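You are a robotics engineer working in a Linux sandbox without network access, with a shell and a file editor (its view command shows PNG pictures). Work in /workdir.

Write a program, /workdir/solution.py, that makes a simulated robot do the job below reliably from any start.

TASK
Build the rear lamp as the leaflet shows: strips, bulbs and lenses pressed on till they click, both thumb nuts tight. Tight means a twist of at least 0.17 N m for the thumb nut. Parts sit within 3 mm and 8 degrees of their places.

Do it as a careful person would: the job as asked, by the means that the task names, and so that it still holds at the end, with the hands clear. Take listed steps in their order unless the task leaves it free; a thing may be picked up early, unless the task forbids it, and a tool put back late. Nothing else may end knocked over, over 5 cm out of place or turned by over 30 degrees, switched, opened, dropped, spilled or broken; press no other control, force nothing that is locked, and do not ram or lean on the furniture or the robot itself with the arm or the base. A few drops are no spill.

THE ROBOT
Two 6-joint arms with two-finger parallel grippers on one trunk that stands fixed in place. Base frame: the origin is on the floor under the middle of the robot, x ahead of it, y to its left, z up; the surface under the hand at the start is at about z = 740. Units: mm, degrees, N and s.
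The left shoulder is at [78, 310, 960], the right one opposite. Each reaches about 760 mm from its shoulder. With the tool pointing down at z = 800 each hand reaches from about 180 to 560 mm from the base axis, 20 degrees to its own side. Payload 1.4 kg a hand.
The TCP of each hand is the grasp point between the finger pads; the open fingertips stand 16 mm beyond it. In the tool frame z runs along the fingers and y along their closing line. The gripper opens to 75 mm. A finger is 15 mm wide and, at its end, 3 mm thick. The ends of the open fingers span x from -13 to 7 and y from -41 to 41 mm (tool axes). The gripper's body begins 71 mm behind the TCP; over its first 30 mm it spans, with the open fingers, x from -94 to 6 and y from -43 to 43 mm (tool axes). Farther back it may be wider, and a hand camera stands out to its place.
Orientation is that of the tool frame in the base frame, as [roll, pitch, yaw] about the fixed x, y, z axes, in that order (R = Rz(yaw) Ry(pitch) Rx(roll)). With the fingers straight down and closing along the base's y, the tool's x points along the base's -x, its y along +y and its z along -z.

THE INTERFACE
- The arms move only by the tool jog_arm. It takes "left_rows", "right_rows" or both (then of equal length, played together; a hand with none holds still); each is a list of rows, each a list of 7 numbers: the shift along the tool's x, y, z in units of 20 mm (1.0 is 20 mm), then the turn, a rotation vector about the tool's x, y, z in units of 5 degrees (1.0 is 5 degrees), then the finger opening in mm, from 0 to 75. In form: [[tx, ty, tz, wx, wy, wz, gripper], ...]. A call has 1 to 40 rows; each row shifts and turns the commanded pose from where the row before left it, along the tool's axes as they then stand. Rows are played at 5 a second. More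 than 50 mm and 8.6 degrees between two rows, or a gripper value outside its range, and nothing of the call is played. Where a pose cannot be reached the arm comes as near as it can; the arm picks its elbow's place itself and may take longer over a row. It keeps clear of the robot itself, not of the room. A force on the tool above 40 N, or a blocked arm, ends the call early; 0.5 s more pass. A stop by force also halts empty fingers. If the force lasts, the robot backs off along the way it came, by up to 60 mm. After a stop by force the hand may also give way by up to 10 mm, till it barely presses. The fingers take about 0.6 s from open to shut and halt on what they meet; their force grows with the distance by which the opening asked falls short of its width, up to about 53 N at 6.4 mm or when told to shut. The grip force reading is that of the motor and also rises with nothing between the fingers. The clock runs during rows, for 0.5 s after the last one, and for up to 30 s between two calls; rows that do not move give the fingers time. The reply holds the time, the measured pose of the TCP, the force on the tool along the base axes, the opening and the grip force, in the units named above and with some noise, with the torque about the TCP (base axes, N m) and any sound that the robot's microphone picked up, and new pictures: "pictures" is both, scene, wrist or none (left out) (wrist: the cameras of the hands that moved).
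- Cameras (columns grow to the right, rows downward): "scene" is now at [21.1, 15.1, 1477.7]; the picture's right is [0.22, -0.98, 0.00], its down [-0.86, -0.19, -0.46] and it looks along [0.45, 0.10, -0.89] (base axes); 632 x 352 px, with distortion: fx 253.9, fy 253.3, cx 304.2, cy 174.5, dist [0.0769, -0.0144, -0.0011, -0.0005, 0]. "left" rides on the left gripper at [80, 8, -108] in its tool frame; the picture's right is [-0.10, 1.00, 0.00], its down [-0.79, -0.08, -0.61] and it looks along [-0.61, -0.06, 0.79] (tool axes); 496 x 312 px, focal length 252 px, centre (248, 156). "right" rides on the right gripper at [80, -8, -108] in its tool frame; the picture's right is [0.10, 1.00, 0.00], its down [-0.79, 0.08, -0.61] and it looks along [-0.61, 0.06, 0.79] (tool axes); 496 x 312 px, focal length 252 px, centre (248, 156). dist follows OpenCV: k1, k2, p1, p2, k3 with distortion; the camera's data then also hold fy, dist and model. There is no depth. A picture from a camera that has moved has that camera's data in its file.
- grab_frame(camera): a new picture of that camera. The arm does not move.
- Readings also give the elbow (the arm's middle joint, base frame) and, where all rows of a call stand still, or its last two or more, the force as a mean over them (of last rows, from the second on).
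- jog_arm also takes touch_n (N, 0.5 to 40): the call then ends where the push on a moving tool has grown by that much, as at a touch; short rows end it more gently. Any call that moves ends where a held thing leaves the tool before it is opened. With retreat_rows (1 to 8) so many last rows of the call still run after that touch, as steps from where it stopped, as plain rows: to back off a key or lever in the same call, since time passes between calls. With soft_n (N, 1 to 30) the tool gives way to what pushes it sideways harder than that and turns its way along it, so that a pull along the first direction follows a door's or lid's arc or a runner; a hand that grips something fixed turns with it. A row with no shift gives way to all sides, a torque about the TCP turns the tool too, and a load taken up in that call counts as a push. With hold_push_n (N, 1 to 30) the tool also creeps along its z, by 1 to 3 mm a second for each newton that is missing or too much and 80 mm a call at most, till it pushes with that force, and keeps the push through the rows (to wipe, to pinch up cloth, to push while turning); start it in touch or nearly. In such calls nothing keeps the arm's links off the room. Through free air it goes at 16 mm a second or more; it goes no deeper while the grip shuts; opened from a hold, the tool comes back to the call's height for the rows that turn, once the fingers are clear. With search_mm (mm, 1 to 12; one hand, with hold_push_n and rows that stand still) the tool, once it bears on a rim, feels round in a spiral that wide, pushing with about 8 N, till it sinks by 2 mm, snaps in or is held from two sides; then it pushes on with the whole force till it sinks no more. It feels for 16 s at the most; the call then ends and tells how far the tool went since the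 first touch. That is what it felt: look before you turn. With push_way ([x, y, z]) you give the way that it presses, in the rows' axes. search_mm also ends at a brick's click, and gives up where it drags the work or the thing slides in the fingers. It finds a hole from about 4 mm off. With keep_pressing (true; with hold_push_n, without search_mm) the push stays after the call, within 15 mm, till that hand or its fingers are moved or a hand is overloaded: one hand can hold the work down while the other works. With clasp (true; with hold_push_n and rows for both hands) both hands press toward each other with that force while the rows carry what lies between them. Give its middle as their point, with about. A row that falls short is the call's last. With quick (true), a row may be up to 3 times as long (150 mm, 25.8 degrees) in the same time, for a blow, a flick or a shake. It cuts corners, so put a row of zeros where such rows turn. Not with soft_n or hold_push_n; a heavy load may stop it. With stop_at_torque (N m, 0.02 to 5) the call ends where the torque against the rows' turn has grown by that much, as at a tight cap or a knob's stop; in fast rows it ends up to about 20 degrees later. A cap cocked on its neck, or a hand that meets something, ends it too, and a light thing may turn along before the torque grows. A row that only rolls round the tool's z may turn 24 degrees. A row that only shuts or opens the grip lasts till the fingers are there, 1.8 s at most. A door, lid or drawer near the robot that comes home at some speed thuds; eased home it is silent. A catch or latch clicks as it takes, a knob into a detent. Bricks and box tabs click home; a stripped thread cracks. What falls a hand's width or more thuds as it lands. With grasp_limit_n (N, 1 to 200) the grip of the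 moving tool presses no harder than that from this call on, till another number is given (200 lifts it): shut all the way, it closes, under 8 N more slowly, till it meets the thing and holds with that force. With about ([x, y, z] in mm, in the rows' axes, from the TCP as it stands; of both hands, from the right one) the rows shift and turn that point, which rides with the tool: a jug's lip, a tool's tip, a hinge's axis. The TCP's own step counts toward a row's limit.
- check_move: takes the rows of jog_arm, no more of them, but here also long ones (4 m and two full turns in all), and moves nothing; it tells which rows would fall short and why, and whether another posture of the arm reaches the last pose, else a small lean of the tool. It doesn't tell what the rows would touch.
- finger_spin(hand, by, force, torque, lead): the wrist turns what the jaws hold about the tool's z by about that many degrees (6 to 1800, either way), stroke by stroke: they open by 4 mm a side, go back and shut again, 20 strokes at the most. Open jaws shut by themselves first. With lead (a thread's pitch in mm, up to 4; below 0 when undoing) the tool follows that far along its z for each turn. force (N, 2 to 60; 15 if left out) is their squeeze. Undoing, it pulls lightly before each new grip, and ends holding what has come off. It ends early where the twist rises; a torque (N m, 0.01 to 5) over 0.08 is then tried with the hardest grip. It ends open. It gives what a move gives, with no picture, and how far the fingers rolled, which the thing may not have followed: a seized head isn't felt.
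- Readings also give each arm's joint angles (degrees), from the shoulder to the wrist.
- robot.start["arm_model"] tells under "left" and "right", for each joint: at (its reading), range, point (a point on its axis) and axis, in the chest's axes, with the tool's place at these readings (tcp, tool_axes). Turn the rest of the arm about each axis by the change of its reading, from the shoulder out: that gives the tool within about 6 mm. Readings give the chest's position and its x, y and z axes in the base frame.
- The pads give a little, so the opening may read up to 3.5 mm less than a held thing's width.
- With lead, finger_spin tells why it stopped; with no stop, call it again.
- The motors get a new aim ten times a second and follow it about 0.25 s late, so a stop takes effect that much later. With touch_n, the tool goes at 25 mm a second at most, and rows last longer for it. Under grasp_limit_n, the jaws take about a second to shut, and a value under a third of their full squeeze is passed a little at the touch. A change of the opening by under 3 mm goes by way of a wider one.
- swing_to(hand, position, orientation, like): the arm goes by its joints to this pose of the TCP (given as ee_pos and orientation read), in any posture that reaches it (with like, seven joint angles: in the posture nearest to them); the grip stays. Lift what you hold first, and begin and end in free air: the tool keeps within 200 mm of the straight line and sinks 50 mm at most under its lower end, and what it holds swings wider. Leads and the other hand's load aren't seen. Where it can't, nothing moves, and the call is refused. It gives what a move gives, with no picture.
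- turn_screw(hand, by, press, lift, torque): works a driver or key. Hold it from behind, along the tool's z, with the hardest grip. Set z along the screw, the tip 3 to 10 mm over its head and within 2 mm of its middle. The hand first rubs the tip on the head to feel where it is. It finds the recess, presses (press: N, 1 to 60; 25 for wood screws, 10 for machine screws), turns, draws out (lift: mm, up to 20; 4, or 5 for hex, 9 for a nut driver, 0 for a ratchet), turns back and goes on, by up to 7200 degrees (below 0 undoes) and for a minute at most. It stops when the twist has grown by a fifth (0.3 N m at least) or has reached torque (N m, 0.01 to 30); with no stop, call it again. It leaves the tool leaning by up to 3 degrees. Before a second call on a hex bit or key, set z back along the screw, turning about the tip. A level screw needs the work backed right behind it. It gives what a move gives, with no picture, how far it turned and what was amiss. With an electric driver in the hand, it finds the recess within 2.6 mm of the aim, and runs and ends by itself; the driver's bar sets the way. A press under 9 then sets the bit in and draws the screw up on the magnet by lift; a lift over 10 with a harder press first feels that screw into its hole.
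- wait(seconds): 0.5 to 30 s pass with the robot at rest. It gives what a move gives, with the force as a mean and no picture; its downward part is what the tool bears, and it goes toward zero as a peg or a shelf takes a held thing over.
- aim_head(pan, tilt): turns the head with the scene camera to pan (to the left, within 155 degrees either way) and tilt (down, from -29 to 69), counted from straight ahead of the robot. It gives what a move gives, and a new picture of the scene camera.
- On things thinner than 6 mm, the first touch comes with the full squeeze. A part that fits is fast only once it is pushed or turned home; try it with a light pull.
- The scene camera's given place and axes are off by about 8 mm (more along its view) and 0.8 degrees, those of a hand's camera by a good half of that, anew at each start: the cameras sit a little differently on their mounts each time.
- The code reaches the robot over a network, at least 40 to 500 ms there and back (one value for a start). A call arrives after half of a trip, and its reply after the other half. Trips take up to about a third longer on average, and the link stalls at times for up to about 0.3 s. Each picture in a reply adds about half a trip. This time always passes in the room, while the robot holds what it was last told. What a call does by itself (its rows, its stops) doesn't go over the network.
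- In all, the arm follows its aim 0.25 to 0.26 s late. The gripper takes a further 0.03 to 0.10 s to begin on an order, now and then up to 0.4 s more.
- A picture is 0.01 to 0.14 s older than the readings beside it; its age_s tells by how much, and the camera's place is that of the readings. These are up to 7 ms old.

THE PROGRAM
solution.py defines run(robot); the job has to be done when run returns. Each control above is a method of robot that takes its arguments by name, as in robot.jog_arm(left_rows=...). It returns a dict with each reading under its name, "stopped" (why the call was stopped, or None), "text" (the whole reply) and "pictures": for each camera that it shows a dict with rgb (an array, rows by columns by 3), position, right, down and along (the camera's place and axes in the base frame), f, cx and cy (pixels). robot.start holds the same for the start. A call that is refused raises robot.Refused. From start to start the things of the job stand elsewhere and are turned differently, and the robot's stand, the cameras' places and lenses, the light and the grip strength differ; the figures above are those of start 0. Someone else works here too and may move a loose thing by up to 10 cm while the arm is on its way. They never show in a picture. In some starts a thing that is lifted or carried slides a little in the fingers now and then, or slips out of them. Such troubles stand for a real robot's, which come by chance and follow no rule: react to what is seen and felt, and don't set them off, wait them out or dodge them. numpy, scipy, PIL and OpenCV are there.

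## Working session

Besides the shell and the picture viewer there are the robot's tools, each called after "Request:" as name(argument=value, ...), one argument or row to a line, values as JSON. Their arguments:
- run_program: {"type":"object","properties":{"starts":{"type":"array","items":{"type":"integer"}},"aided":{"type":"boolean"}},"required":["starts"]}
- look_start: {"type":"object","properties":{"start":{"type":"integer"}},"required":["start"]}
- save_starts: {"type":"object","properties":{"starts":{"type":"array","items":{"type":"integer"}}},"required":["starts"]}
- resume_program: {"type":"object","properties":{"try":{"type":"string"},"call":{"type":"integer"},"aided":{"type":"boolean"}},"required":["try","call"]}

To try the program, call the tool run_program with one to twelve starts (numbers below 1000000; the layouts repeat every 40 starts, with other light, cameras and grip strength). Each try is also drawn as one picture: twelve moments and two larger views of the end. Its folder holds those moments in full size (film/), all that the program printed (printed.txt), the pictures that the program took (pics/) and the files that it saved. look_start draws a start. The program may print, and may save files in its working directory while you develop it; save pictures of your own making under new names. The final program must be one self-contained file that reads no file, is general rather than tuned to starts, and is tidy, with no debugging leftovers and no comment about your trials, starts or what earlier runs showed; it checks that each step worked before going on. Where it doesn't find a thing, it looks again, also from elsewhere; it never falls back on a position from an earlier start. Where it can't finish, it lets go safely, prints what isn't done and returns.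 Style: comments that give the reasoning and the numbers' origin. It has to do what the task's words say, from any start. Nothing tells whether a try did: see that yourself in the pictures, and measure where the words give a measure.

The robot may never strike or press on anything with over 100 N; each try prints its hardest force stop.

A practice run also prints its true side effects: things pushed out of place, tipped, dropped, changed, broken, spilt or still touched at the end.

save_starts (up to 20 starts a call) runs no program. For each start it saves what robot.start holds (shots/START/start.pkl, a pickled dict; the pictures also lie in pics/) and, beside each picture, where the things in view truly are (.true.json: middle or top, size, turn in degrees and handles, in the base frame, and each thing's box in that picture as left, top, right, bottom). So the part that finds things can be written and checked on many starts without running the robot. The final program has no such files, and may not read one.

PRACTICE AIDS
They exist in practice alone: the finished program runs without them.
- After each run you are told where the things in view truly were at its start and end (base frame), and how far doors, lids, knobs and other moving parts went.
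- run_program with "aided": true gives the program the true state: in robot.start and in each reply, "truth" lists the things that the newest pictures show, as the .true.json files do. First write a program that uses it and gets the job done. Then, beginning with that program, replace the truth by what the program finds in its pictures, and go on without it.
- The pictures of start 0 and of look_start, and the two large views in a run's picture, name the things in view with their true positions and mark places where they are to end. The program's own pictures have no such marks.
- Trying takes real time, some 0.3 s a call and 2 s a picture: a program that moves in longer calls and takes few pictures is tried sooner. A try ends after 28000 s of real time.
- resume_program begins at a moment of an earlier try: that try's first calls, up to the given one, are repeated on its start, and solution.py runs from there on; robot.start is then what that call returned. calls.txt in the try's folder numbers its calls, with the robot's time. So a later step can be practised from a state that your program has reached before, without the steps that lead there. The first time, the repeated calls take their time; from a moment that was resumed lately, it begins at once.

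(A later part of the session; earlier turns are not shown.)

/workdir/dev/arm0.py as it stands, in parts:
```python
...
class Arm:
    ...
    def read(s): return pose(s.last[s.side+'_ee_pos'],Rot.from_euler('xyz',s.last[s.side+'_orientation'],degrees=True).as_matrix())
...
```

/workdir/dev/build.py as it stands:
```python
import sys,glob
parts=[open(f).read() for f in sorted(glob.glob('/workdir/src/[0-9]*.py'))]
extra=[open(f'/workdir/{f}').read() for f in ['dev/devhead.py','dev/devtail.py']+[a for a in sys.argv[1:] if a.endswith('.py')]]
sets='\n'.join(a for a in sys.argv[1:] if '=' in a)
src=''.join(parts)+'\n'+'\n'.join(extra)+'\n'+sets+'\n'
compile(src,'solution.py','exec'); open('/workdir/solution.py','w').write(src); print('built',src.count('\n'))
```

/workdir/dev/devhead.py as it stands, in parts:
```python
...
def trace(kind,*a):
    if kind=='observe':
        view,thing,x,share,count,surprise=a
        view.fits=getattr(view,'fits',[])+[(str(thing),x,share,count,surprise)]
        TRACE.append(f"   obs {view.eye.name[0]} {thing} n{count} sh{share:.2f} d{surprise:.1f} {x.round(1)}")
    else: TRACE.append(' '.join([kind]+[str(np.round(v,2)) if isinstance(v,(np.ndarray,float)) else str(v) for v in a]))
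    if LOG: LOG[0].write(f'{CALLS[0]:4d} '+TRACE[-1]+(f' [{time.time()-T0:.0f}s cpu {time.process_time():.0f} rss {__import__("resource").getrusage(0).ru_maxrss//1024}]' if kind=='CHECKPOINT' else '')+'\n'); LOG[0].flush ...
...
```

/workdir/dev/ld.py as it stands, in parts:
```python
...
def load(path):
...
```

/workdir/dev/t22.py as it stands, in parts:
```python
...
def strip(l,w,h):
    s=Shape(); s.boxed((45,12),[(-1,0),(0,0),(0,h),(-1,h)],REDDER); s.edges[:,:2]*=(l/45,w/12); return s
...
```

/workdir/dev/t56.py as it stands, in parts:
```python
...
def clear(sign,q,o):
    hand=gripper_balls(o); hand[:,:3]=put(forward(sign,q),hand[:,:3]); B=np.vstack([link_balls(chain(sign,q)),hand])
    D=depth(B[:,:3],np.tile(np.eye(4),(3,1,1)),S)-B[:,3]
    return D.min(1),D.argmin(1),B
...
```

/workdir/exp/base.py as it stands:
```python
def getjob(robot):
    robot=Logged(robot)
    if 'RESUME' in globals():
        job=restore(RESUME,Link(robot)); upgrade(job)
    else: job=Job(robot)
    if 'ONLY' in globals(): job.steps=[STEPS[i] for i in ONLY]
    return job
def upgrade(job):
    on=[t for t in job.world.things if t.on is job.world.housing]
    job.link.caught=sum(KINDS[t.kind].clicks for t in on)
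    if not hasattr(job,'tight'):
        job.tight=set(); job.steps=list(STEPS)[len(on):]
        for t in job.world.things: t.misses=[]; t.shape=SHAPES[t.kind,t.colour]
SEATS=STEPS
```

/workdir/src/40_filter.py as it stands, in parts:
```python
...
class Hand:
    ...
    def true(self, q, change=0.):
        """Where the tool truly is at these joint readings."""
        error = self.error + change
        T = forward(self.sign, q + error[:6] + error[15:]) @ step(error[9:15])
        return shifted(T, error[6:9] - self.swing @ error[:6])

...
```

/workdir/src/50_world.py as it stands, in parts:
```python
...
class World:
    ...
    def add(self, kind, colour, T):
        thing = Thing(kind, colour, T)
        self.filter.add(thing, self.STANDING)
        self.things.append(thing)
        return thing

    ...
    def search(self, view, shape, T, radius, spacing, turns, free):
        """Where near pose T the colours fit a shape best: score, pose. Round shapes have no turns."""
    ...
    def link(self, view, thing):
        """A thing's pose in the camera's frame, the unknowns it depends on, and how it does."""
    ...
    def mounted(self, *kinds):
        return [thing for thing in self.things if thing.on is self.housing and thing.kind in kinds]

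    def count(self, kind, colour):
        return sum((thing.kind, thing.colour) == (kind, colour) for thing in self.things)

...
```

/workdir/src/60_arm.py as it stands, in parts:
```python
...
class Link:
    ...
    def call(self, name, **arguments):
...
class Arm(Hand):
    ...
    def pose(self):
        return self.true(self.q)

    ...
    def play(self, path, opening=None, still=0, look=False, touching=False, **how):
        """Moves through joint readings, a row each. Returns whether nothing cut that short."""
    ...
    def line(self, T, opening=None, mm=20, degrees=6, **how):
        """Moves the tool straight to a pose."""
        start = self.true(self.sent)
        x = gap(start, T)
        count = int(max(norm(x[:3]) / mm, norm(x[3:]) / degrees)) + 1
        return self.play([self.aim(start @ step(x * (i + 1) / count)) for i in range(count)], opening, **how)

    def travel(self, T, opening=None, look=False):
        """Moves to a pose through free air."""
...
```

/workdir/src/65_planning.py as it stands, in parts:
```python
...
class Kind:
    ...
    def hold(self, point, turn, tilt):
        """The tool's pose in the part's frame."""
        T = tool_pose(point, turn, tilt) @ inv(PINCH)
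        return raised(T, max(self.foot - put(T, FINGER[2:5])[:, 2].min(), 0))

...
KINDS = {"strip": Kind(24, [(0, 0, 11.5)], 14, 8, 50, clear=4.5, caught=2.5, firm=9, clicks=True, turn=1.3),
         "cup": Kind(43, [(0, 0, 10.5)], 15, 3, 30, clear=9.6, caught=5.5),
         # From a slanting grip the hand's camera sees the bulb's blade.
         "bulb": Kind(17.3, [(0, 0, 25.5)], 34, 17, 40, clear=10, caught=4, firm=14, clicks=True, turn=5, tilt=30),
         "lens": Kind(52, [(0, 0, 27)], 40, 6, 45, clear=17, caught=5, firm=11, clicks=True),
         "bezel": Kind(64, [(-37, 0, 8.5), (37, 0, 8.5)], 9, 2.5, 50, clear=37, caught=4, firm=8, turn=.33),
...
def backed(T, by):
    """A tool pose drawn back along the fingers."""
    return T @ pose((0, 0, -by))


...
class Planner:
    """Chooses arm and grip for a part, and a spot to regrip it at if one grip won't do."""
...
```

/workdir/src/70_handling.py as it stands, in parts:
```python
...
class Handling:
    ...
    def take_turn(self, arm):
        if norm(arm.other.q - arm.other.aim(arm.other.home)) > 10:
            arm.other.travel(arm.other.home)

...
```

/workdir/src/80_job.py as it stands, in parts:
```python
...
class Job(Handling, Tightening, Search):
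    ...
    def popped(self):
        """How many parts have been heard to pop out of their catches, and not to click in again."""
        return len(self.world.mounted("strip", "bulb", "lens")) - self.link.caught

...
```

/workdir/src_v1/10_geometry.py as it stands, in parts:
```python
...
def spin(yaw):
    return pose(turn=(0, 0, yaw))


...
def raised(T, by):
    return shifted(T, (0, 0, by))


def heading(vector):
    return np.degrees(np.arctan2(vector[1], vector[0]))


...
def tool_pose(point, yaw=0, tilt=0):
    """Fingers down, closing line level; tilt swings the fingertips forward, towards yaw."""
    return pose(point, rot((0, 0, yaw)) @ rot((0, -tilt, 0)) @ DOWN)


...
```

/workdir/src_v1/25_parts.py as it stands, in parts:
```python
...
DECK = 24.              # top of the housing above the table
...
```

```bash
cd /workdir; cat dev/ev.sh; cat dev/tr.sh; cat dev/devhead.py dev/devtail.py; ls runs/037_start46; ls runs | wc -l; du -sh runs; df -h . | tail -1
```

```text
#!/bin/bash
# ev.sh RUN START FROM TO : the events of a run on one line
awk -v a=${3:-0} -v b=${4:-9999} '$1>=a && $1<=b' runs/$(printf %03d $1)_start$2/trace.txt | grep -E "TROUBLE|plan|CHECKPOINT|heard" | sed -E 's/jog_arm.*heard:/~/; s/CHECKPOINT/CK/; s/\[[0-9]*s cpu.*//; s/stopped in.*//; s/\.[0-9]*//g; s/ +/ /g; s/ 7[34][0-9] ?\]/]/g' | awk '{printf "%s;", $0} END {print ""}' | cut -c1-${W:-1500}
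#!/bin/bash
# tr.sh RUN START FROM TO [grep pattern]
awk -v a=$3 -v b=$4 '$1>=a && $1<=b' runs/$(printf %03d $1)_start$2/trace.txt | grep -E "${5:-.}" | sed -E 's/ (Mz|g)=[-0-9.]+//g; s/jog_arm //; s/ +/ /g' | cut -c1-${W:-200}
# ---- development only
import pickle, os, time, sys
np.set_printoptions(precision=2,suppress=True,linewidth=170,legacy='1.25')
TRACE=[]; T0=time.time()
def trace(kind,*a):
    if kind=='observe':
        view,thing,x,share,count,surprise=a
        view.fits=getattr(view,'fits',[])+[(str(thing),x,share,count,surprise)]
        TRACE.append(f"   obs {view.eye.name[0]} {thing} n{count} sh{share:.2f} d{surprise:.1f} {x.round(1)}")
    else: TRACE.append(' '.join([kind]+[str(np.round(v,2)) if isinstance(v,(np.ndarray,float)) else str(v) for v in a]))
    if LOG: LOG[0].write(f'{CALLS[0]:4d} '+TRACE[-1]+(f' [{time.time()-T0:.0f}s cpu {time.process_time():.0f} rss {__import__("resource").getrusage(0).ru_maxrss//1024}]' if kind=='CHECKPOINT' else '')+'\n'); LOG[0].flush()
LOG=[]; CALLS=[0]
# ---- development only: logging and checkpoints
class Logged:
    def __init__(s,robot):
        s._r=robot; s.start=robot.start; s.Refused=robot.Refused
        s._f=open('log.pkl','wb'); s._put('start',{},robot.start); LOG.append(open('trace.txt','w'))
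    def _put(s,name,kw,r):
        pickle.dump((CALLS[0],name,kw,r),s._f); s._f.flush()
    def __getattr__(s,name):
        fn=getattr(s._r,name)
        def call(**kw):
            r=fn(**kw); CALLS[0]+=1; s._put(name,kw,r)
            odd=[l for l in r['text'].split('\n') if not l.startswith(('left_','right_','chest','head','t:','stops so far','hardest press')) and 'allow a turn' not in l]
            side='right' if 'right_rows' in kw or kw.get('hand')=='right' else 'left'
            opts={k:(round(v,2) if isinstance(v,float) else v) for k,v in kw.items() if not k.endswith('rows') and k!='pictures'}
            trace(f"{name} {side[0]} {len(kw.get(side+'_rows',[]))} {opts or ''} t={r.get('t')} p={r.get(side+'_ee_pos')} F={r.get(side+'_mean force',r.get(side+'_force'))} Mz={(r.get(side+'_wrist_torque') or [0,0,0])[2]} o={r.get(side+'_opening')} g={r.get(side+'_grip_force')}",*odd)
            return r
        return call
class _P(pickle.Pickler):
    def persistent_id(s,o):
        if isinstance(o,type) and globals().get(o.__name__) is o: return ('c',o.__name__)
        if isinstance(o,Shape):
            for k,v in SHAPES.items():
                if v is o: return ('s',k)
        if isinstance(o,Link): return ('l',)
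        if isinstance(o,View): return ('v',)
class _U(pickle.Unpickler):
    def persistent_load(s,p): return globals()[p[1]] if p[0]=='c' else SHAPES[p[1]] if p[0]=='s' else s.link if p[0]=='l' else None
def checkpoint(job,name=''):
    with open(f'ck_{CALLS[0]}.pkl','wb') as f: _P(f).dump(job)
    trace('CHECKPOINT',name)
def restore(path,link):
    with open(path,'rb') as f:
        u=_U(f); u.link=link; CALLS[0]=int(path.split('_')[-1][:-4]); return u.load()
def true_pose(t):
    return pose((*t['centre'][:2],t['centre'][2]-t['size'][2]/2),(0,0,t['yaw']))
def compare(job,part,seat):
    """estimated against true pose of a held part, relative to its seat"""
    checkpoint(job,f'{part} over')
    tr=job.link.reply.get('truth') or []
    H=[t for t in tr if t['name']=='lamp housing']
    if H: job.trueH=pose((*H[0]['centre'][:2],TABLE),(0,0,H[0]['yaw']))
    if not hasattr(job,'trueH'): return
    H=job.trueH
    if abs(wrap(heading(H[:3,0])-heading(job.world.housing.T[:3,0])))>90: H=H@spin(180)
    E=inv(job.world.housing.T)@part.pose
    C=[inv(H)@true_pose(t) for t in tr if t['name'].endswith(part.kind)]
    if not C: return
    T=min(C,key=lambda T:norm(T[:3,3]-E[:3,3])); mid=put(E,(0,0,KINDS[part.kind].top/2))-UP*KINDS[part.kind].top/2
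    if norm(T[:3,3]-E[:3,3])<20: trace('COMPARE',str(part),mid-T[:3,3],0. if part.round else wrap(heading(E[:3,0])-heading(T[:3,0]),180))
calls.txt
ck_116.pkl
ck_128.pkl
ck_136.pkl
ck_150.pkl
ck_173.pkl
ck_186.pkl
ck_195.pkl
ck_206.pkl
ck_215.pkl
ck_226.pkl
ck_255.pkl
ck_266.pkl
ck_276.pkl
ck_288.pkl
ck_296.pkl
ck_310.pkl
ck_335.pkl
ck_35.pkl
ck_351.pkl
ck_364.pkl
ck_372.pkl
ck_385.pkl
ck_393.pkl
ck_407.pkl
ck_415.pkl
ck_437.pkl
ck_44.pkl
ck_445.pkl
ck_500.pkl
ck_508.pkl
ck_53.pkl
ck_563.pkl
ck_61.pkl
ck_71.pkl
ck_717.pkl
ck_79.pkl
ck_91.pkl
film
film.png
log.pkl
pics
printed.txt
solution.py
trace.txt
72
4.5G	runs
/dev/vda        252G  6.7G   75G   9% /
```

```bash
cd /workdir; grep -n "checkpoint\|CK\|ck_" runs/037_start46/trace.txt | tail -8; cat runs/037_start46/printed.txt | tail -60
```

```text
1233: 407 CHECKPOINT red lens on [1128s cpu 81 rss 130]
1262: 415 CHECKPOINT bezel over [1161s cpu 91 rss 130]
1312: 437 CHECKPOINT bezel on [1222s cpu 91 rss 130]
1345: 445 CHECKPOINT nut over [1243s cpu 94 rss 130]
1436: 500 CHECKPOINT nut on [1760s cpu 96 rss 130]
1467: 508 CHECKPOINT nut over [1791s cpu 100 rss 130]
1557: 563 CHECKPOINT nut on [2216s cpu 101 rss 130]
1892: 717 CHECKPOINT tight [2709s cpu 110 rss 130]
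Not done: a part has popped out.
```

```bash
cd /workdir; W=230 dev/tr.sh 37 46 407 2000 'heard|CHECKPOINT|poked|nut (True|False)|run down|stroke' | sed -E 's/p=\[[^]]*\]//' | head -120
```

```text
 407 CHECKPOINT red lens on [1128s cpu 81 rss 130]
 415 CHECKPOINT bezel over [1161s cpu 91 rss 130]
 437 CHECKPOINT bezel on [1222s cpu 91 rss 130]
 445 CHECKPOINT nut over [1243s cpu 94 rss 130]
 457 stroke left 30 0.0
 499 run down 0.05
 500 nut True [-0.35 -0.19 -0.75 0. -0.02 -0.02]
 500 CHECKPOINT nut on [1760s cpu 96 rss 130]
 508 CHECKPOINT nut over [1791s cpu 100 rss 130]
 520 stroke left 29 10.0
 556 l 28 {'stop_at_torque': 0.08} t=1366.0  F=[2.1, 1.8, 0.4] o=22.8 heard: pop
 560 l 28 {'stop_at_torque': 0.08} t=1384.4  F=[2.2, 2.4, 0.6] o=22.8 heard: pop, pop, pop stopped in row 23 (left hand): the torque grew by the amount asked; the commanded pose is now the measured one
 562 run down 0.05
 563 nut True [ 0.05 -0.14 -0.56 0. 0.02 0. ]
 563 CHECKPOINT nut on [2216s cpu 101 rss 130]
 567 l 5 t=1404.2  F=[4.23, -1.1, 5.34] o=0.0 heard: snap
 567 poked orange lens 1 5.34
 568 l 6 t=1406.2  F=[-4.2, 0.4, -0.3] o=0.0 heard: pop
 572 l 5 t=1414.2  F=[2.56, 0.18, 4.12] o=0.0 heard: snap
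 572 poked white lens 1 4.12
 573 l 6 t=1416.2  F=[-0.9, 0.1, -1.7] o=0.0 heard: pop
 577 l 5 t=1423.8  F=[2.09, -0.01, 2.63] o=0.0 heard: snap
 577 poked red lens 1 2.63
 578 l 6 t=1425.8  F=[-0.3, 0.0, -1.9] o=0.0 heard: pop
 582 l 5 t=1433.8  F=[3.72, 1.15, 1.8] o=0.0 heard: snap
 582 poked red lens 1 1.8
 583 l 6 t=1435.8  F=[-4.1, -1.3, 0.4] o=0.0 heard: pop
 587 l 5 t=1444.3  F=[-0.64, -0.09, 2.0] o=0.0 heard: snap
 587 poked orange lens 1 2.0
 588 l 6 t=1446.2  F=[-2.0, -0.1, -1.9] o=0.0 heard: pop
 592 l 5 t=1454.3  F=[-3.22, 0.13, 2.59] o=0.0 heard: snap
 592 poked white lens 1 2.59
 593 l 6 t=1456.3  F=[-0.3, -0.5, 0.2] o=0.0 heard: pop
 597 l 5 t=1463.7  F=[2.46, -0.09, 4.07] o=0.0 heard: snap
 597 poked red lens 1 4.07
 598 l 6 t=1465.7  F=[0.4, 0.3, -1.0] o=0.0 heard: pop
 602 l 5 t=1473.5  F=[-4.07, -0.44, 1.76] o=0.0 heard: snap
 602 poked red lens 1 1.76
 603 l 6 t=1475.5  F=[-0.6, 0.3, -0.6] o=0.0 heard: pop
 606 l 6 t=1483.7  F=[4.16, 1.2, 1.73] o=0.0 heard: snap, snap, snap, snap
 606 poked strip 4 1.73
 607 l 5 t=1485.5  F=[0.4, 0.0, -0.6] o=0.0 heard: pop, pop, pop, pop
 614 l 5 t=1501.1  F=[-4.92, 0.54, 10.67] o=0.0 heard: snap
 614 poked strip 1 10.67
 615 l 7 t=1503.3  F=[-0.5, 0.2, -0.7] o=0.0 heard: pop
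 619 l 5 t=1511.2  F=[0.1, -0.1, 2.61] o=0.0 heard: snap
 619 poked orange lens 1 2.61
 620 l 6 t=1513.2  F=[2.8, 0.2, -0.8] o=0.0 heard: pop
 624 l 5 t=1521.3  F=[-0.19, -0.15, 1.28] o=0.0 heard: snap
 624 poked white lens 1 1.28
 625 l 6 t=1523.3  F=[-3.3, 0.7, -0.7] o=0.0 heard: pop
 629 l 5 t=1530.9  F=[5.95, -1.39, 5.9] o=0.0 heard: snap
 629 poked red lens 1 5.9
 630 l 6 t=1532.9  F=[-1.1, 1.1, -0.1] o=0.0 heard: pop
 634 l 5 t=1541.0  F=[4.24, 1.57, 4.01] o=0.0 heard: snap
 634 poked red lens 1 4.01
 635 l 6 t=1543.0  F=[-5.3, -1.4, -1.9] o=0.0 heard: pop
 635 stroke left 30 0.0
 665 l 3 t=1586.8  F=[1.11, -1.42, 1.03] o=22.8 heard: snap, snap, snap, snap
 667 l 3 t=1589.5  F=[-3.25, -0.19, 0.43] o=22.8 heard: pop, pop, pop, pop
 671 nut True [-0.41 -0.12 -0.29 -0. -0. 0.03]
 671 stroke left 29 10.0
 705 nut True [-0.06 -0.14 -0.43 0.02 0.02 -0.04]
 705 stroke left 30 0.0
 717 nut True [-0.35 -0.27 -0.59 0.02 -0.01 -0. ]
 717 CHECKPOINT tight [2709s cpu 110 rss 130]
 722 l 5 t=1679.4  F=[2.09, -0.47, 4.57] o=0.0 heard: snap
 722 poked orange lens 1 4.57
 727 l 5 t=1689.6  F=[-2.67, -0.05, 0.95] o=0.0 heard: snap
 727 poked white lens 1 0.95
 728 l 6 t=1691.6  F=[0.5, 0.1, -0.3] o=0.0 heard: pop
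 732 l 5 t=1699.1  F=[-1.74, -0.29, 2.94] o=0.0 heard: snap
 732 poked red lens 1 2.94
 736 l 5 t=1707.1  F=[5.08, 1.26, 1.43] o=0.0 heard: snap
 736 poked red lens 1 1.43
 740 l 6 t=1715.5  F=[3.7, -0.98, -0.26] o=0.0 heard: pop
 741 l 5 t=1717.2  F=[5.84, -1.62, 3.49] o=0.0 heard: snap
 745 poked orange lens 0 12.64
 750 l 5 t=1734.7  F=[3.41, 0.22, 2.73] o=0.0 heard: snap
 750 poked white lens 1 2.73
 751 l 6 t=1736.7  F=[-1.6, -0.1, -1.4] o=0.0 heard: pop
 760 poked red lens 0 14.65
 765 l 5 t=1763.8  F=[-3.2, -0.73, 0.33] o=0.0 heard: pop
 766 l 5 t=1765.6  F=[4.1, 1.43, 3.83] o=0.0 heard: snap
 771 poked red lens 0 14.35
 781 l 5 t=1796.1  F=[1.28, 1.89, 12.96] o=0.0 heard: snap
 781 poked strip 1 12.96
 782 l 8 t=1798.5  F=[4.0, 1.9, -0.4] o=0.0 heard: pop
 789 poked strip 0 12.93
 798 poked orange lens 0 12.95
 802 l 5 t=1840.4  F=[2.58, -0.26, 0.8] o=0.0 heard: snap
 802 poked white lens 1 0.8
 803 l 6 t=1842.3  F=[-0.4, -0.2, -1.0] o=0.0 heard: pop
 811 poked red lens 0 12.79
 816 l 5 t=1867.5  F=[2.57, 1.31, 1.9] o=0.0 heard: pop
 817 l 5 t=1869.3  F=[0.52, 0.62, 2.63] o=0.0 heard: snap
 820 poked red lens 0 12.93
```

View /workdir/runs/037_start46/film.png

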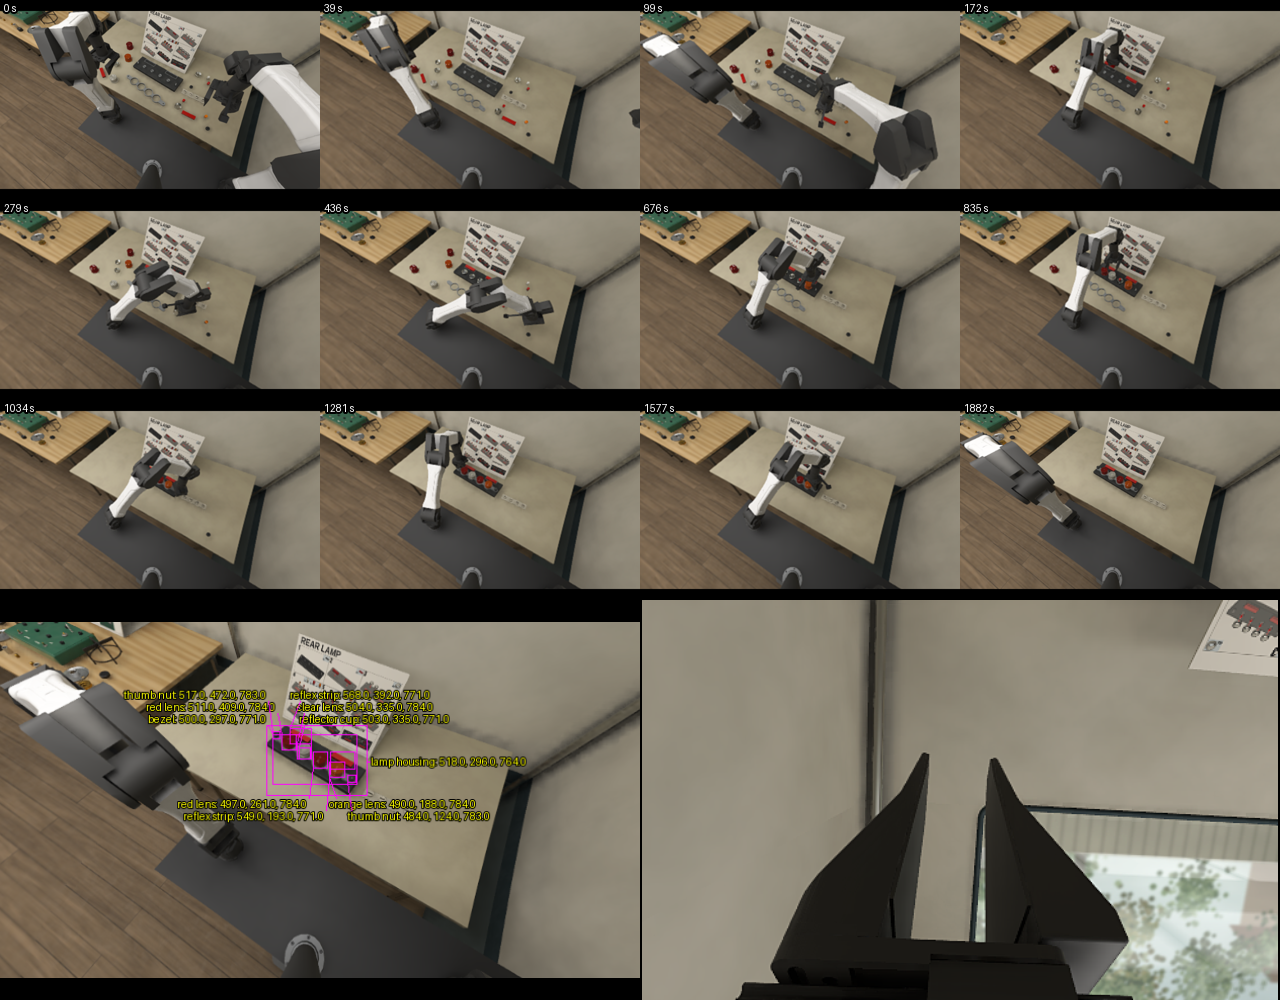

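```bash
cd /workdir; cat > dev/snd.py <<'E'
import sys,re
run=int(sys.argv[1])
for st in sys.argv[2:]:
    out=[];on=False
    for l in open(f'/workdir/runs/{run:03d}_start{st}/trace.txt'):
        if 'CHECKPOINT bezel on' in l: on=True
        if not on: continue
        n=l.split()[0]
        if 'heard' in l:
            h=l.split('heard:')[1].split('stopped')[0]; F=re.search(r'F=\[([^\]]*)\]',l).group(1).split(',')[2]
            mz=re.search(r'Mz=(\S+)',l).group(1)
            out.append('S'*h.count('snap')+'P'*h.count('pop')+f'({float(F):.0f})' if 'o=0' in l else '<'+''.join(w.strip()[0].upper() for w in h.split(','))+f' {n} Mz{mz}>')
        elif 'poked' in l: out.append('['+l.split('poked')[1].split()[0][0]+']')
        elif 'run down' in l: out.append('RD')
        elif 'nut True' in l: out.append('N')
        elif 'CHECKPOINT tight' in l: out.append('TIGHT')
    print(st,' '.join(out))
E
python dev/snd.py 37 124 145 148 172 | cut -c1-1500; ls exp; grep -l "heard: pop" runs/*/trace.txt
```

```text
124 <P 474 Mz-0.06> RD N S(6) [o] <P 541 Mz0.04> <PP 545 Mz-0.05> RD N S(4) [o] <SP 558 Mz-0.02> [r] <P 567 Mz0.01> [r] <S 575 Mz-0.01> [w] <SP 580 Mz0.01> [o] <P 584 Mz0.03> <S 588 Mz-0.02> [r] <P 593 Mz-0.02> [r] <S 601 Mz0.03> [w] <P 602 Mz-0.02> [s] [s] <S 622 Mz0.02> [o] <SP 627 Mz-0.03> [r] [r] <S 644 Mz-0.01> [w] N <P 694 Mz0.13> <P 695 Mz0.23> N N TIGHT S(5) [o] S(3) [r] [r] S(3) [w] P(-1) [o] P(-1) [r] [r] S(1) [w] [s] [s] S(1) [o] P(-1) [r] [r] P(1) S(5) [w]
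145 <P 536 Mz-0.06> RD N [r] [w] [r] S(2) [o] P(-1) [r] [w] [r] S(4) [o] P(-1) [s] [s] [r] [w] [r] S(1) [o] <PPPP 712 Mz0.0> RD N S(2) [r] P(0) S(5) [w] S(4) [r] S(1) [o] S(3) [r] <P 752 Mz0.09> N <S 816 Mz-0.04> <PPP 817 Mz-0.04> N N TIGHT S(2) [r] P(-1) [w] S(2) [r] S(4) [o] S(7) [r] P(0) [w] [r] [o] [s] [s] S(1) [r] P(-0) [w] [r] [o]
148 RD N <PPP 645 Mz0.07> <P 646 Mz0.05> RD N S(3) [o] S(6) [r] S(5) [r] S(5) [w] <P 680 Mz0.09> <P 682 Mz0.12> <PS 684 Mz0.1> <P 685 Mz0.08> <S 689 Mz0.14> <P 690 Mz0.12> <S 696 Mz0.21> <P 697 Mz0.18> <S 705 Mz0.17> <P 706 Mz0.29> N <P 717 Mz-0.04> <S 719 Mz0.12> <P 720 Mz0.12> N N TIGHT S(4) [o] S(4) [r] S(8) [r] P(-1) S(3) [w] P(-1) [o] [r] S(3) [r] P(-1) S(5) [w] P(-1) SS(9) [s] PP(-2) [s] [o] [r] S(2) [r] P(0) S(5) [w] P(-2)
172 <P 527 Mz-0.02> RD N [w] [r] [r] S(7) [o] <PPP 617 Mz0.03> <P 621 Mz-0.06> RD N S(4) [w] S(4) [r] SPP(4) [r] S(3) [o] SP(5) [w] S(2) [r] PP(3) [r] P(0) S(2) [o] P(-1) [s] [s] S(5) [w] S(2) [r] SPP(7) [r] S(3) [o] <P 715 Mz0.12> <P 716 Mz0.08> <S 720 Mz0.1> <PS 721 Mz0.15> <P 722 Mz0.13> <SS 740 Mz0.01> N <PP 744 Mz-0.04> <SSSS 763 Mz0.18> <PPPP 764 Mz0.11> N N TIGHT S(2) [w] S(2) [r] S(3) [r] S(5) [o] P(-2) [w] [r] [r] S(3) [o] P(-1) [s] [s] [w] P(0) S(4) [r] [r] S(2) [o] P(-1)
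base.py
e1.py
e10.py
e11.py
e12.py
e13.py
e14.py
e15.py
e2.py
e3.py
e4.py
e5.py
e6.py
e7.py
e8.py
e9.py
runs/026_start0/trace.txt
runs/027_start0/trace.txt
runs/033_start124/trace.txt
runs/033_start130/trace.txt
runs/033_start145/trace.txt
runs/034_start130/trace.txt
runs/035_start130/trace.txt
runs/037_start123/trace.txt
runs/037_start124/trace.txt
runs/037_start145/trace.txt
runs/037_start148/trace.txt
runs/037_start172/trace.txt
runs/037_start46/trace.txt
```

```bash
cd /workdir; cat exp/e15.py | head -50; cat > exp/e16.py <<'E'
def heard(job):
    t=job.link.reply['text']
    return ''.join(w.strip()[0].upper() for w in t.split('heard:')[1].split('\n')[0].split(',')) if 'heard:' in t else ''
def push_at(job,part,top,limit,hold,label,stop=True,slow=.35):
    planner=Planner(job.world,job.arms,part)
    holds=[(backed(tool_pose(top,turn,tilt),16),tilt) for turn in range(0,360,30) for tilt in (0,10,20)]
    effort,arm,h=min(((planner.effort(arm,part.pose,h,0,25)+tilt/10,arm,h) for h,tilt in holds for arm in job.arms),key=lambda w:w[0])
    if effort==np.inf: print(label,'no way'); return
    job.take_turn(arm)
    T=part.pose@h
    arm.travel(raised(T,25),0)
    arm.line(raised(T,4),mm=8,still=3)
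    out=[heard(job)]; before=job.link.caught; height=4
    while height>-25:
        height-=1
        arm.line(raised(T,height),mm=1.1,still=3,touching=True)
        if heard(job): out.append(f'{heard(job)}@{arm.push:.0f}')
        if (stop and job.link.caught>before) or arm.push>limit: break
    out.append(f'|hold {arm.push:.0f}|')
    for i in range(hold):
        job.link.call('wait',seconds=2)
        if heard(job): out.append(f'{heard(job)}t{2*i+2}')
    out.append('|up|')
    while height<3:
        height+=slow if arm.push<4 and height<0 else 1
        arm.line(raised(T,height),mm=1.1,still=3,touching=True)
        if heard(job): out.append(f'{heard(job)}@{arm.push:.0f}')
    arm.line(raised(T,25),mm=5,touching=True); out.append('|off|'+heard(job))
    job.link.call('wait',seconds=5); out.append(heard(job))
    print(label,' '.join(out),'popped',job.popped())
def run(robot):
    job=getjob(robot); w=job.world
    L=w.mounted('lens'); print([(str(l),round(l.T[0,3])) for l in L],job.popped())
    job.link.call('wait',seconds=10); print('wait',heard(job))
    white=[l for l in L if l.colour=='white'][0]
    push_at(job,white,(0,0,40),8,8,'white')
    push_at(job,white,(0,0,40),20,8,'white 20',stop=False)
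    push_at(job,w.housing,(0,-45,DECK),12,5,'deck',stop=False)
    push_at(job,w.mounted('strip')[0],(0,0,14),6,5,'strip',stop=False)
    for l in L: push_at(job,l,(0,0,40),8,4,str(l))
    job.link.call('wait',seconds=30); print('wait',heard(job))
E
python dev/build.py exp/base.py exp/e16.py "RESUME='/workdir/runs/037_start46/ck_717.pkl'"; sed -n 716,720p runs/037_start46/calls.txt
```

```text
def run(robot):
    import re
    job=Job(robot); rng=np.random.default_rng(1); out=[]
    for arm in job.arms: arm.play(between(arm.sign, arm.q, arm.aim(arm.home), 45, 8))
    S=np.array([solid(PLATE[:, 2].min() - 12, PLATE[:, 2].max(), PLATE.max(0)[:2]),solid(TABLE, 1500, radius=60)])
    t0=time.time()
    for arm in job.arms:
        arm.play(between(arm.sign, arm.q, arm.aim(arm.polar(0,380,1000)), 45, 8))
        for k in range(260):
            T=forward(arm.sign,arm.q); rows=[]; samples=[]; turned=0
            while len(samples)<3:
                p=np.array([rng.uniform(60,330),rng.uniform(-330,640)*arm.sign,rng.uniform(750,900)])
                G=tool_pose(p,heading(p-shoulder(arm.sign))+rng.uniform(-120,120),rng.choice([0,10,20,30,40,50]))
                q=joints(arm.sign,G); V=shifted(G,(70,0,0)); o=rng.choice([30,75])
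                if min(joint_room(q),joint_room(joints(arm.sign,V)))<3: continue
                hand=gripper_balls(arm.opening); hand[:,:3]=put(G,hand[:,:3]); B=np.vstack([link_balls(chain(arm.sign,q)),hand])
                c=(depth(B[:,:3],np.tile(np.eye(4),(2,1,1)),S)-B[:,3]).min()
                if not -15<c<45 or norm(gap(T,V)[3:])>170: continue
                for P in (V,G,V): rows.append([*map(float,gap(T,P)/(20,20,20,5,5,5)),75.]); T=P
                samples.append(G)
            try: text=robot.check_move(**{arm.name+'_rows':rows})['text']
            except robot.Refused as e: text='REFUSED '+str(e)
            out.append((arm.sign,samples,text))
        arm.play(between(arm.sign, arm.q, arm.aim(arm.home), 45, 8))
    pickle.dump(out,open('probe.pkl','wb')); print(time.time()-t0, out[0][2][:600])
built 2413
716 1665.9 s jog_arm
717 1667.9 s jog_arm
718 1671.7 s jog_arm
719 1673.8 s jog_arm
720 1675.8 s jog_arm
```

Request:
resume_program(
  try="037_start46",
  call=717,
  aided=true,
)

```text
start 46: the program crashed; ended at 1849 s after 89 calls; force stops 0; side effects: none; picture: runs/038_start46/film.png
truly, at the start (base frame, mm): lamp housing middle [519.0, 296.0, 764.0], turned 85.0 degrees; reflector cup middle [429.0, 623.0, 747.0], turned 179.0 degrees; reflector cup middle [352.0, 38.0, 747.0], turned -89.0 degrees; reflector cup middle [669.0, 20.0, 747.0], turned -115.0 degrees; bezel middle [349.0, 304.0, 744.0], turned -101.0 degrees; orange bulb middle [371.0, -144.0, 757.0], turned 117.0 degrees; orange lens middle [526.0, 577.0, 760.0], turned -53.0 degrees; red bulb middle [618.0, -73.0, 757.0], turned -148.0 degrees; red lens middle [339.0, 781.0, 760.0], turned -179.0 degrees; white bulb middle [667.0, -56.0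, 757.0], turned 112.0 degrees; clear lens middle [302.0, 548.0, 760.0], turned -17.0 degrees; red bulb middle [403.0, 21.0, 757.0], turned 119.0 degrees; red lens middle [644.0, 646.0, 760.0], turned -78.0 degrees; thumb nut middle [538.0, 21.0, 747.0], turned -93.0 degrees; reflex strip middle [308.0, 665.0, 747.0], turned 55.0 degrees; thumb nut middle [309.0, -183.0, 747.0], turned 174.0 degrees
truly, at the end (base frame, mm): lamp housing middle [518.0, 296.0, 764.0], turned 85.0 degrees; bezel middle [500.0, 297.0, 771.0], turned -95.0 degrees; orange lens middle [489.0, 188.0, 784.0], turned -90.0 degrees; red lens middle [496.0, 261.0, 784.0], turned 115.0 degrees; clear lens middle [503.0, 335.0, 784.0], turned -51.0 degrees; red lens middle [510.0, 409.0, 784.0], turned -114.0 degrees; thumb nut middle [483.0, 124.0, 783.0], turned -115.0 degrees; reflex strip middle [568.0, 392.0, 771.0], turned -95.0 degrees; reflex strip middle [549.0, 193.0, 771.0], turned -96.0 degrees; leaflet middle [732.0, 318.0, 873.0], turned -92.0 degrees
[('orange lens', -111), ('white lens', 37), ('red lens', -37), ('red lens', 111)] 0
wait 
white  S@1 |hold 1| |up| P@-1 |off|  popped 0
white 20  S@4 SSS@21 |hold 21| PPPt2 SSSt14 PPPt16 |up| SSS@13 PPP@13 SSS@3 PPP@2 P@1 S@0 P@0 |off|  popped 0
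Traceback (most recent call last):
  File "solution.py", line 2408, in run
    push_at(job,w.housing,(0,-45,DECK),12,5,'deck',stop=False)
    ~~~~~~~^^^^^^^^^^^^^^^^^^^^^^^^^^^^^^^^^^^^^^^^^^^^^^^^^^^
  File "solution.py", line 2375, in push_at
    planner=Planner(job.world,job.arms,part)
  File "solution.py", line 1416, in __init__
    self.world, self.arms, self.part, self.kind = world, arms, part, KINDS[part.kind]
                                                                     ~~~~~^^^^^^^^^^^
KeyError: 'housing'
```

```bash
cd /workdir; cat exp/e13.py exp/e14.py | cut -c1-220; cat runs/034_start130/printed.txt runs/035_start130/printed.txt | cut -c1-600
```

```text
def poke(job,arm,point,most,stepmm=3):
    top=tool_pose(point+16*UP,heading(point-shoulder(arm.sign)))
    arm.travel(arm.near(raised(top,25)),0)
    arm.line(raised(top,3),mm=8,still=3); h=3; out=[]
    while arm.push<most and h>-25:
        h-=stepmm; c,p=job.link.clicks,job.link.pops
        arm.line(raised(top,h),mm=1.6,still=3,touching=True)
        out.append(f"{arm.pose[2,3]-top[2,3]:.1f}/{arm.push:.0f}"+'S'*(job.link.clicks-c)+'P'*(job.link.pops-p))
    c,p=job.link.clicks,job.link.pops
    arm.line(raised(top,25),mm=4,touching=True)
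    print(' '.join(out),'S'*(job.link.clicks-c)+'P'*(job.link.pops-p))
def run(robot):
    job=getjob(robot); arm=job.arms[0]
    for lens in [t for t in job.world.things if t.kind=='lens']:
        poke(job,arm,put(lens.pose,(0,0,40)),24,4)
    checkpoint(job,'poked')
    job.build()
    print(job.link.clicks,job.link.pops)
def ALTERNATE(job): return True
def nutyaw(job,nut):
    tr=job.link.reply.get('truth') or []
    H=[t['yaw'] for t in tr if t['name']=='lamp housing']
    N=[t['yaw'] for t in tr if 'nut' in t['name'] and norm(np.array(t['centre'][:2])-nut.pose[:2,3])<15]
    return f"{N[0]-H[0]:.0f}" if N and H else '?'
def go(job,nut,seat):
    kind,housing=KINDS['nut'],job.world.housing
    arm,holds=job.stroke(nut,seat)
    arm.travel(arm.near(backed(housing.T@seat@holds[0],40)),kind.width+8,look=True); job.look(arm,nut)
    arm.line(housing.T@seat@holds[0],mm=8,still=2)
    return arm,[arm.aim(housing.T@seat@h) for h in holds]
def away(job,arm,nut):
    arm.play([],30.5,still=2,touching=True); arm.line(arm.near(backed(arm.pose,45)),mm=10,look=True); job.look(arm,nut)
def coarse(job,nut,seat,total):
    arm,path=go(job,nut,seat)
    while total>0:
        n=min(len(path)-1,total//8); total-=8*n
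        arm.play([],0,still=2,grasp_limit_n=15); ok=arm.play(path[1:n+1],touching=True,stop_at_torque=.08)
        arm.play([],30.5,still=2,touching=True)
        if total>0 and ok: arm.play(path[n::-1])
        if not ok: print('early stop',total); break
    away(job,arm,nut)
def creep(job,nut,seat,until,sub):
    arm,path=go(job,nut,seat); out=[]
    for _ in range(3):
        arm.play([],0,still=2,grasp_limit_n=45); tw=[0]
        for q in (q for a,b in zip(path,path[1:]) for q in np.linspace(a,b,sub+1)[1:]):
            c,p=job.link.clicks,job.link.pops
            arm.play([q],still=2,touching=True,look=sub>1)
            y=nutyaw(job,nut) if sub>1 else ''
            tw.append(job.twist(arm) if sub>1 else arm.reading('wrist_torque')[2])
            out.append(f"{tw[-1]*100:.0f}"+(f"@{y}" if y else '')+'S'*(job.link.clicks-c)+'P'*(job.link.pops-p))
            if sum(tw[-2:])>2*until: break
        else:
            arm.play([],30.5,still=2,touching=True); arm.play(path[::-1]); continue
        break
    job.ease(arm); away(job,arm,nut)
    print('nut',seat[0,3],until,' '.join(out[-14:]),'=>',nutyaw(job,nut),job.link.clicks,job.link.pops)
def run(robot):
    job=getjob(robot); nuts=[]
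    for kind,colour,seat in list(job.steps):
        part=job.persist(job.fit,kind,colour,raised(seat,THREAD*(kind=='nut')))
        if kind=='nut':
            coarse(job,part,seat,1896); job.rest(part,job.world.housing,seat,np.diag(np.square([.5,.5,1,.3,.3,1]))); nuts.append((part,seat))
    checkpoint(job,'loose')
    for until,sub in ((.085,1),(.15,2),(.21,2),(.27,2)):
        for nut,seat in nuts: creep(job,nut,seat,until,sub)
        checkpoint(job,f'{until}')
-0.4/0 -1.4/7 -2.3/12 -3.1/19 -4.3/25 
-0.9/2 -1.7/7 -2.5/12 -3.2/17 -3.7/22 -5.5/26 
-0.4/1 -1.5/7 -2.5/12 -3.3/19 -4.7/24 
-0.9/5 -1.8/10 -2.7/12 -3.2/18 -4.1/22 -5.2/25 
13 17
nut -175.0 0.085 -1 4 -2 0 -2 2 -1 3 2 2 6 3 9 15 => -76 0 0
nut 175.0 0.085 4 -3P 4 3 1P 3 2 4 6 3 8 4 13 5 => 259 0 4
nut -175.0 0.15 12@-79 11@-83 11@-86 16@-90 20@266 => 266 0 4
nut 175.0 0.15 6@256 15@253 21@249 => 249 0 4
nut -175.0 0.21 20@265 14@265 16@265 25@264 24@261 => 261 0 4
nut 175.0 0.21 13@248 12@247 12@247 18@245 24@242 25@239 => 239 0 4
nut -175.0 0.27 22@260 22@260 20@259 16@259 18@259 26@258 37@255SSSSPPPP => 255 4 8
nut 175.0 0.27 28@238SSSS 30@235PPPP => 234 8 12
```

```bash
cd /workdir; python - <<'E'
s=open('exp/e16.py').read()
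head=s[:s.index('def run(robot)')]
open('exp/lib16.py','w').write(head)
open('exp/e17.py','w').write('''def run(robot):
    job=getjob(robot); w=job.world
    L=w.mounted('lens'); B=w.mounted('bezel')[0]; print([(str(l),round(l.T[0,3])) for l in L],job.popped(),B.T[:3,3],heading(B.T[:3,0]))
    push_at(job,B,(0,0,9),33,2,'bezel mid',stop=False,slow=1)
    push_at(job,B,(74,0,9),33,2,'bezel 74',stop=False,slow=1)
    push_at(job,B,(-74,0,9),33,2,'bezel -74',stop=False,slow=1)
    if job.popped():
        for l in L: push_at(job,l,(0,0,40),8,1,str(l),slow=1)
    push_at(job,B,(156,0,9),15,2,'bezel end',stop=False,slow=1)
    push_at(job,B,(0,0,9),15,2,'bezel mid',stop=False,slow=1)
''')
E
python dev/build.py exp/base.py exp/lib16.py exp/e17.py "RESUME='/workdir/runs/037_start46/ck_437.pkl'"
```

```text
built 2413
```

Request:
resume_program(
  try="037_start46",
  call=437,
  aided=true,
)

```text
start 46: the program ran to its end; ended at 1402 s after 263 calls; force stops 0; side effects: none; picture: runs/039_start46/film.png
truly, at the start (base frame, mm): lamp housing middle [519.0, 296.0, 764.0], turned 85.0 degrees; reflector cup middle [429.0, 623.0, 747.0], turned 179.0 degrees; reflector cup middle [352.0, 38.0, 747.0], turned -89.0 degrees; reflector cup middle [669.0, 20.0, 747.0], turned -115.0 degrees; bezel middle [349.0, 304.0, 744.0], turned -101.0 degrees; orange bulb middle [371.0, -144.0, 757.0], turned 117.0 degrees; orange lens middle [526.0, 577.0, 760.0], turned -53.0 degrees; red bulb middle [618.0, -73.0, 757.0], turned -148.0 degrees; red lens middle [339.0, 781.0, 760.0], turned -179.0 degrees; white bulb middle [667.0, -56.0, 757.0], turned 112.0 degrees; clear lens middle [302.0, 548.0, 760.0], turned -17.0 degrees; red bulb middle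 [403.0, 21.0, 757.0], turned 119.0 degrees; red lens middle [644.0, 646.0, 760.0], turned -78.0 degrees; thumb nut middle [538.0, 21.0, 747.0], turned -93.0 degrees; reflex strip middle [308.0, 665.0, 747.0], turned 55.0 degrees; thumb nut middle [309.0, -183.0, 747.0], turned 174.0 degrees
truly, at the end (base frame, mm): lamp housing middle [517.0, 296.0, 764.0], turned 85.0 degrees; reflector cup middle [502.0, 334.0, 771.0], turned 85.0 degrees; bezel middle [499.0, 297.0, 772.0], turned -95.0 degrees; orange lens middle [489.0, 187.0, 784.0], turned -89.0 degrees; red lens middle [496.0, 261.0, 784.0], turned 116.0 degrees; white bulb middle [503.0, 334.0, 781.0], turned -98.0 degrees; clear lens middle [503.0, 334.0, 784.0], turned -51.0 degrees; red lens middle [510.0, 408.0, 784.0], turned -113.0 degrees; thumb nut middle [538.0, 21.0, 747.0], turned -93.0 degrees; reflex strip middle [567.0, 392.0, 771.0], turned -95.0 degrees; thumb nut middle [309.0, -183.0, 747.0], turned 174.0 degrees; reflex strip middle [549.0, 192.0, 771.0], turned -96.0 degrees; leaflet middle [732.0, 318.0, 873.0], turned -92.0 degrees
[('orange lens', -111), ('white lens', 37), ('red lens', -37), ('red lens', 111)] 0 [-0.93 16.88 27.3 ] -0.06048596926141965
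bezel mid  |hold 28| |up| |off|  popped 0
bezel 74  |hold 28| |up| |off|  popped 0
bezel -74  |hold 29| |up| |off|  popped 0
bezel end  |hold 16| |up| |off|  popped 0
bezel mid  |hold 16| |up| |off|  popped 0
```

```bash
cd /workdir; ls -la --time-style=full-iso runs/039_start46 | head; python - <<'E'
import json,glob
import numpy as np
S={}
for f in glob.glob('shots/*/*.true.json')+glob.glob('shots/*/pics/*.true.json'):
    d=json.load(open(f))
    L=d if isinstance(d,list) else d.get('things',d)
    for t in L:
        if isinstance(t,dict): S.setdefault(t['name'],set()).add((tuple(t.get('size',())),t.get('centre',[0,0,0])[2]))
for k,v in S.items(): print(k,sorted(v)[:4])
E
```

```text
total 3016
drwxr-xr-x  4 agent agent    4096 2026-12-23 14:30:26.103427829 +0000 .
drwxr-xr-x 76 agent agent    4096 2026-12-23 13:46:45.867332062 +0000 ..
-rw-r--r--  1 agent agent   14043 1970-01-01 00:00:00.000000000 +0000 calls.txt
drwxr-xr-x  2 agent agent    4096 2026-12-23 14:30:26.007427826 +0000 film
-rw-r--r--  1 agent agent 1277234 1970-01-01 00:00:00.000000000 +0000 film.png
-rw-r--r--  1 agent agent 1615643 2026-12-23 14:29:23.335871585 +0000 log.pkl
drwxr-xr-x  2 agent agent    4096 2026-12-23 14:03:01.823071071 +0000 pics
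-rw-r--r--  1 agent agent     334 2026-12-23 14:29:23.335871585 +0000 printed.txt
-rw-r--r--  1 agent agent  122778 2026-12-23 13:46:45.873863892 +0000 solution.py
lamp housing [((390.0, 124.0, 49.0), 764.0)]
reflector cup [((43.0, 43.0, 15.0), 747.0)]
bezel [((376.0, 63.0, 9.0), 744.0)]
orange bulb [((18.0, 18.0, 34.0), 757.0)]
orange lens [((57.0, 57.0, 40.0), 760.0)]
red bulb [((18.0, 18.0, 34.0), 757.0), ((18.0, 18.0, 34.0), 763.0)]
red lens [((57.0, 57.0, 40.0), 760.0)]
white bulb [((18.0, 18.0, 34.0), 757.0), ((18.0, 18.0, 34.0), 763.0)]
clear lens [((57.0, 57.0, 40.0), 760.0)]
thumb nut [((23.0, 23.0, 15.0), 747.0)]
reflex strip [((90.0, 24.0, 14.0), 747.0)]
```

```bash
cd /workdir; ls -la --time-style=full-iso runs/038_start46 | sed -n 2,12p | cut -c30-; cat > exp/e18.py <<'E'
def run(robot):
    job=getjob(robot); w=job.world; t0=time.time()
    L=w.mounted('lens'); white=[l for l in L if l.colour=='white'][0]
    out=[]
    def note(tag,arm):
        out.append(f"{tag}{heard(job)}"+(f"@{arm.push:.0f}" if heard(job) else ''))
    def done(label,c0):
        job.link.call('wait',seconds=1); print(label,' '.join(o for o in out if o),heard(job),'=>',job.link.caught-c0,f'{time.time()-t0:.0f}s'); out.clear()
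        return job.link.caught>c0
    def gripped(lens,twist,pull,label,squeeze=45):
        c0=job.link.caught; pl=Planner(w,job.arms,lens); k=KINDS['lens']
        e,arm,h=min(((pl.effort(a,lens.pose,h,62,3)+pl.effort(a,lens.pose@spin(twist),h,62,3),a,h) for h in [k.hold((0,0,30),t,0) for t in range(0,360,10)] for a in job.arms),key=lambda x:x[0])
        if e==np.inf: print('no grip'); return
        T=lens.pose@h
        arm.travel(raised(T,25),62); arm.line(T,mm=8,still=2); note('at',arm)
        arm.play([],0,still=2,grasp_limit_n=squeeze); note('shut',arm)
        T=arm.pose
        arm.line(raised(T,-3),mm=1.6,still=2,touching=True); note('down',arm)
        if twist: arm.line(raised(T,-3)@spin(-twist),degrees=5,still=2,touching=True); note('twist',arm); T=T@spin(-twist)
        arm.line(raised(T,pull),mm=1.6,still=2,touching=True); note(f'pull{arm.push:.0f}',arm)
        arm.play([],62,still=3,touching=True); note('open',arm)
        arm.line(raised(T,25),mm=8,touching=True); note('off',arm)
        return done(label,c0)
    def jab(lens,at,deep,mm,label):
        c0=job.link.caught; pl=Planner(w,job.arms,lens)
        e,arm,h=min(((pl.effort(a,lens.pose,h,0,25),a,h) for h in [backed(tool_pose((*at,40),t,0),16) for t in range(0,360,30)] for a in job.arms),key=lambda x:x[0])
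        T=lens.pose@h
        arm.travel(raised(T,15),0)
        arm.line(raised(T,-deep),mm=mm,still=2,touching=True); note(f'in{arm.push:.0f}',arm)
        arm.line(raised(T,15),mm=40,still=1,touching=True); note('out',arm)
        return done(label,c0)
    tests=[lambda l:jab(l,(0,0),8,25,'jab'),lambda l:gripped(l,0,0,'grip'),lambda l:gripped(l,0,2.5,'grip pull'),lambda l:gripped(l,15,0,'grip twist')]+[
        (lambda l,a=a:jab(l,a,2.5,6,f'edge{a}')) for a in ((15,0),(-15,0),(0,15),(0,-15))]
    for lens in [white]+[l for l in L if l is not white]:
        print(lens)
        for t in tests:
            if t(lens) or time.time()-t0>540: break
        if time.time()-t0>540: break
E
python dev/build.py exp/base.py exp/lib16.py exp/e18.py "RESUME='/workdir/runs/037_start46/ck_717.pkl'"
```

```text
4096 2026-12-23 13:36:55.027310467 +0000 .
4096 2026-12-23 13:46:45.867332062 +0000 ..
6170 1970-01-01 00:00:00.000000000 +0000 calls.txt
4096 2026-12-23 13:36:54.951310464 +0000 film
6293 1970-01-01 00:00:00.000000000 +0000 film.png
2580 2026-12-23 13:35:25.351307190 +0000 log.pkl
4096 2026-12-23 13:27:07.082370933 +0000 pics
 990 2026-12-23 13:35:25.355307190 +0000 printed.txt
2789 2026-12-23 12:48:24.437022304 +0000 solution.py
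8845 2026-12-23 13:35:25.351307190 +0000 trace.txt
built 2441
```

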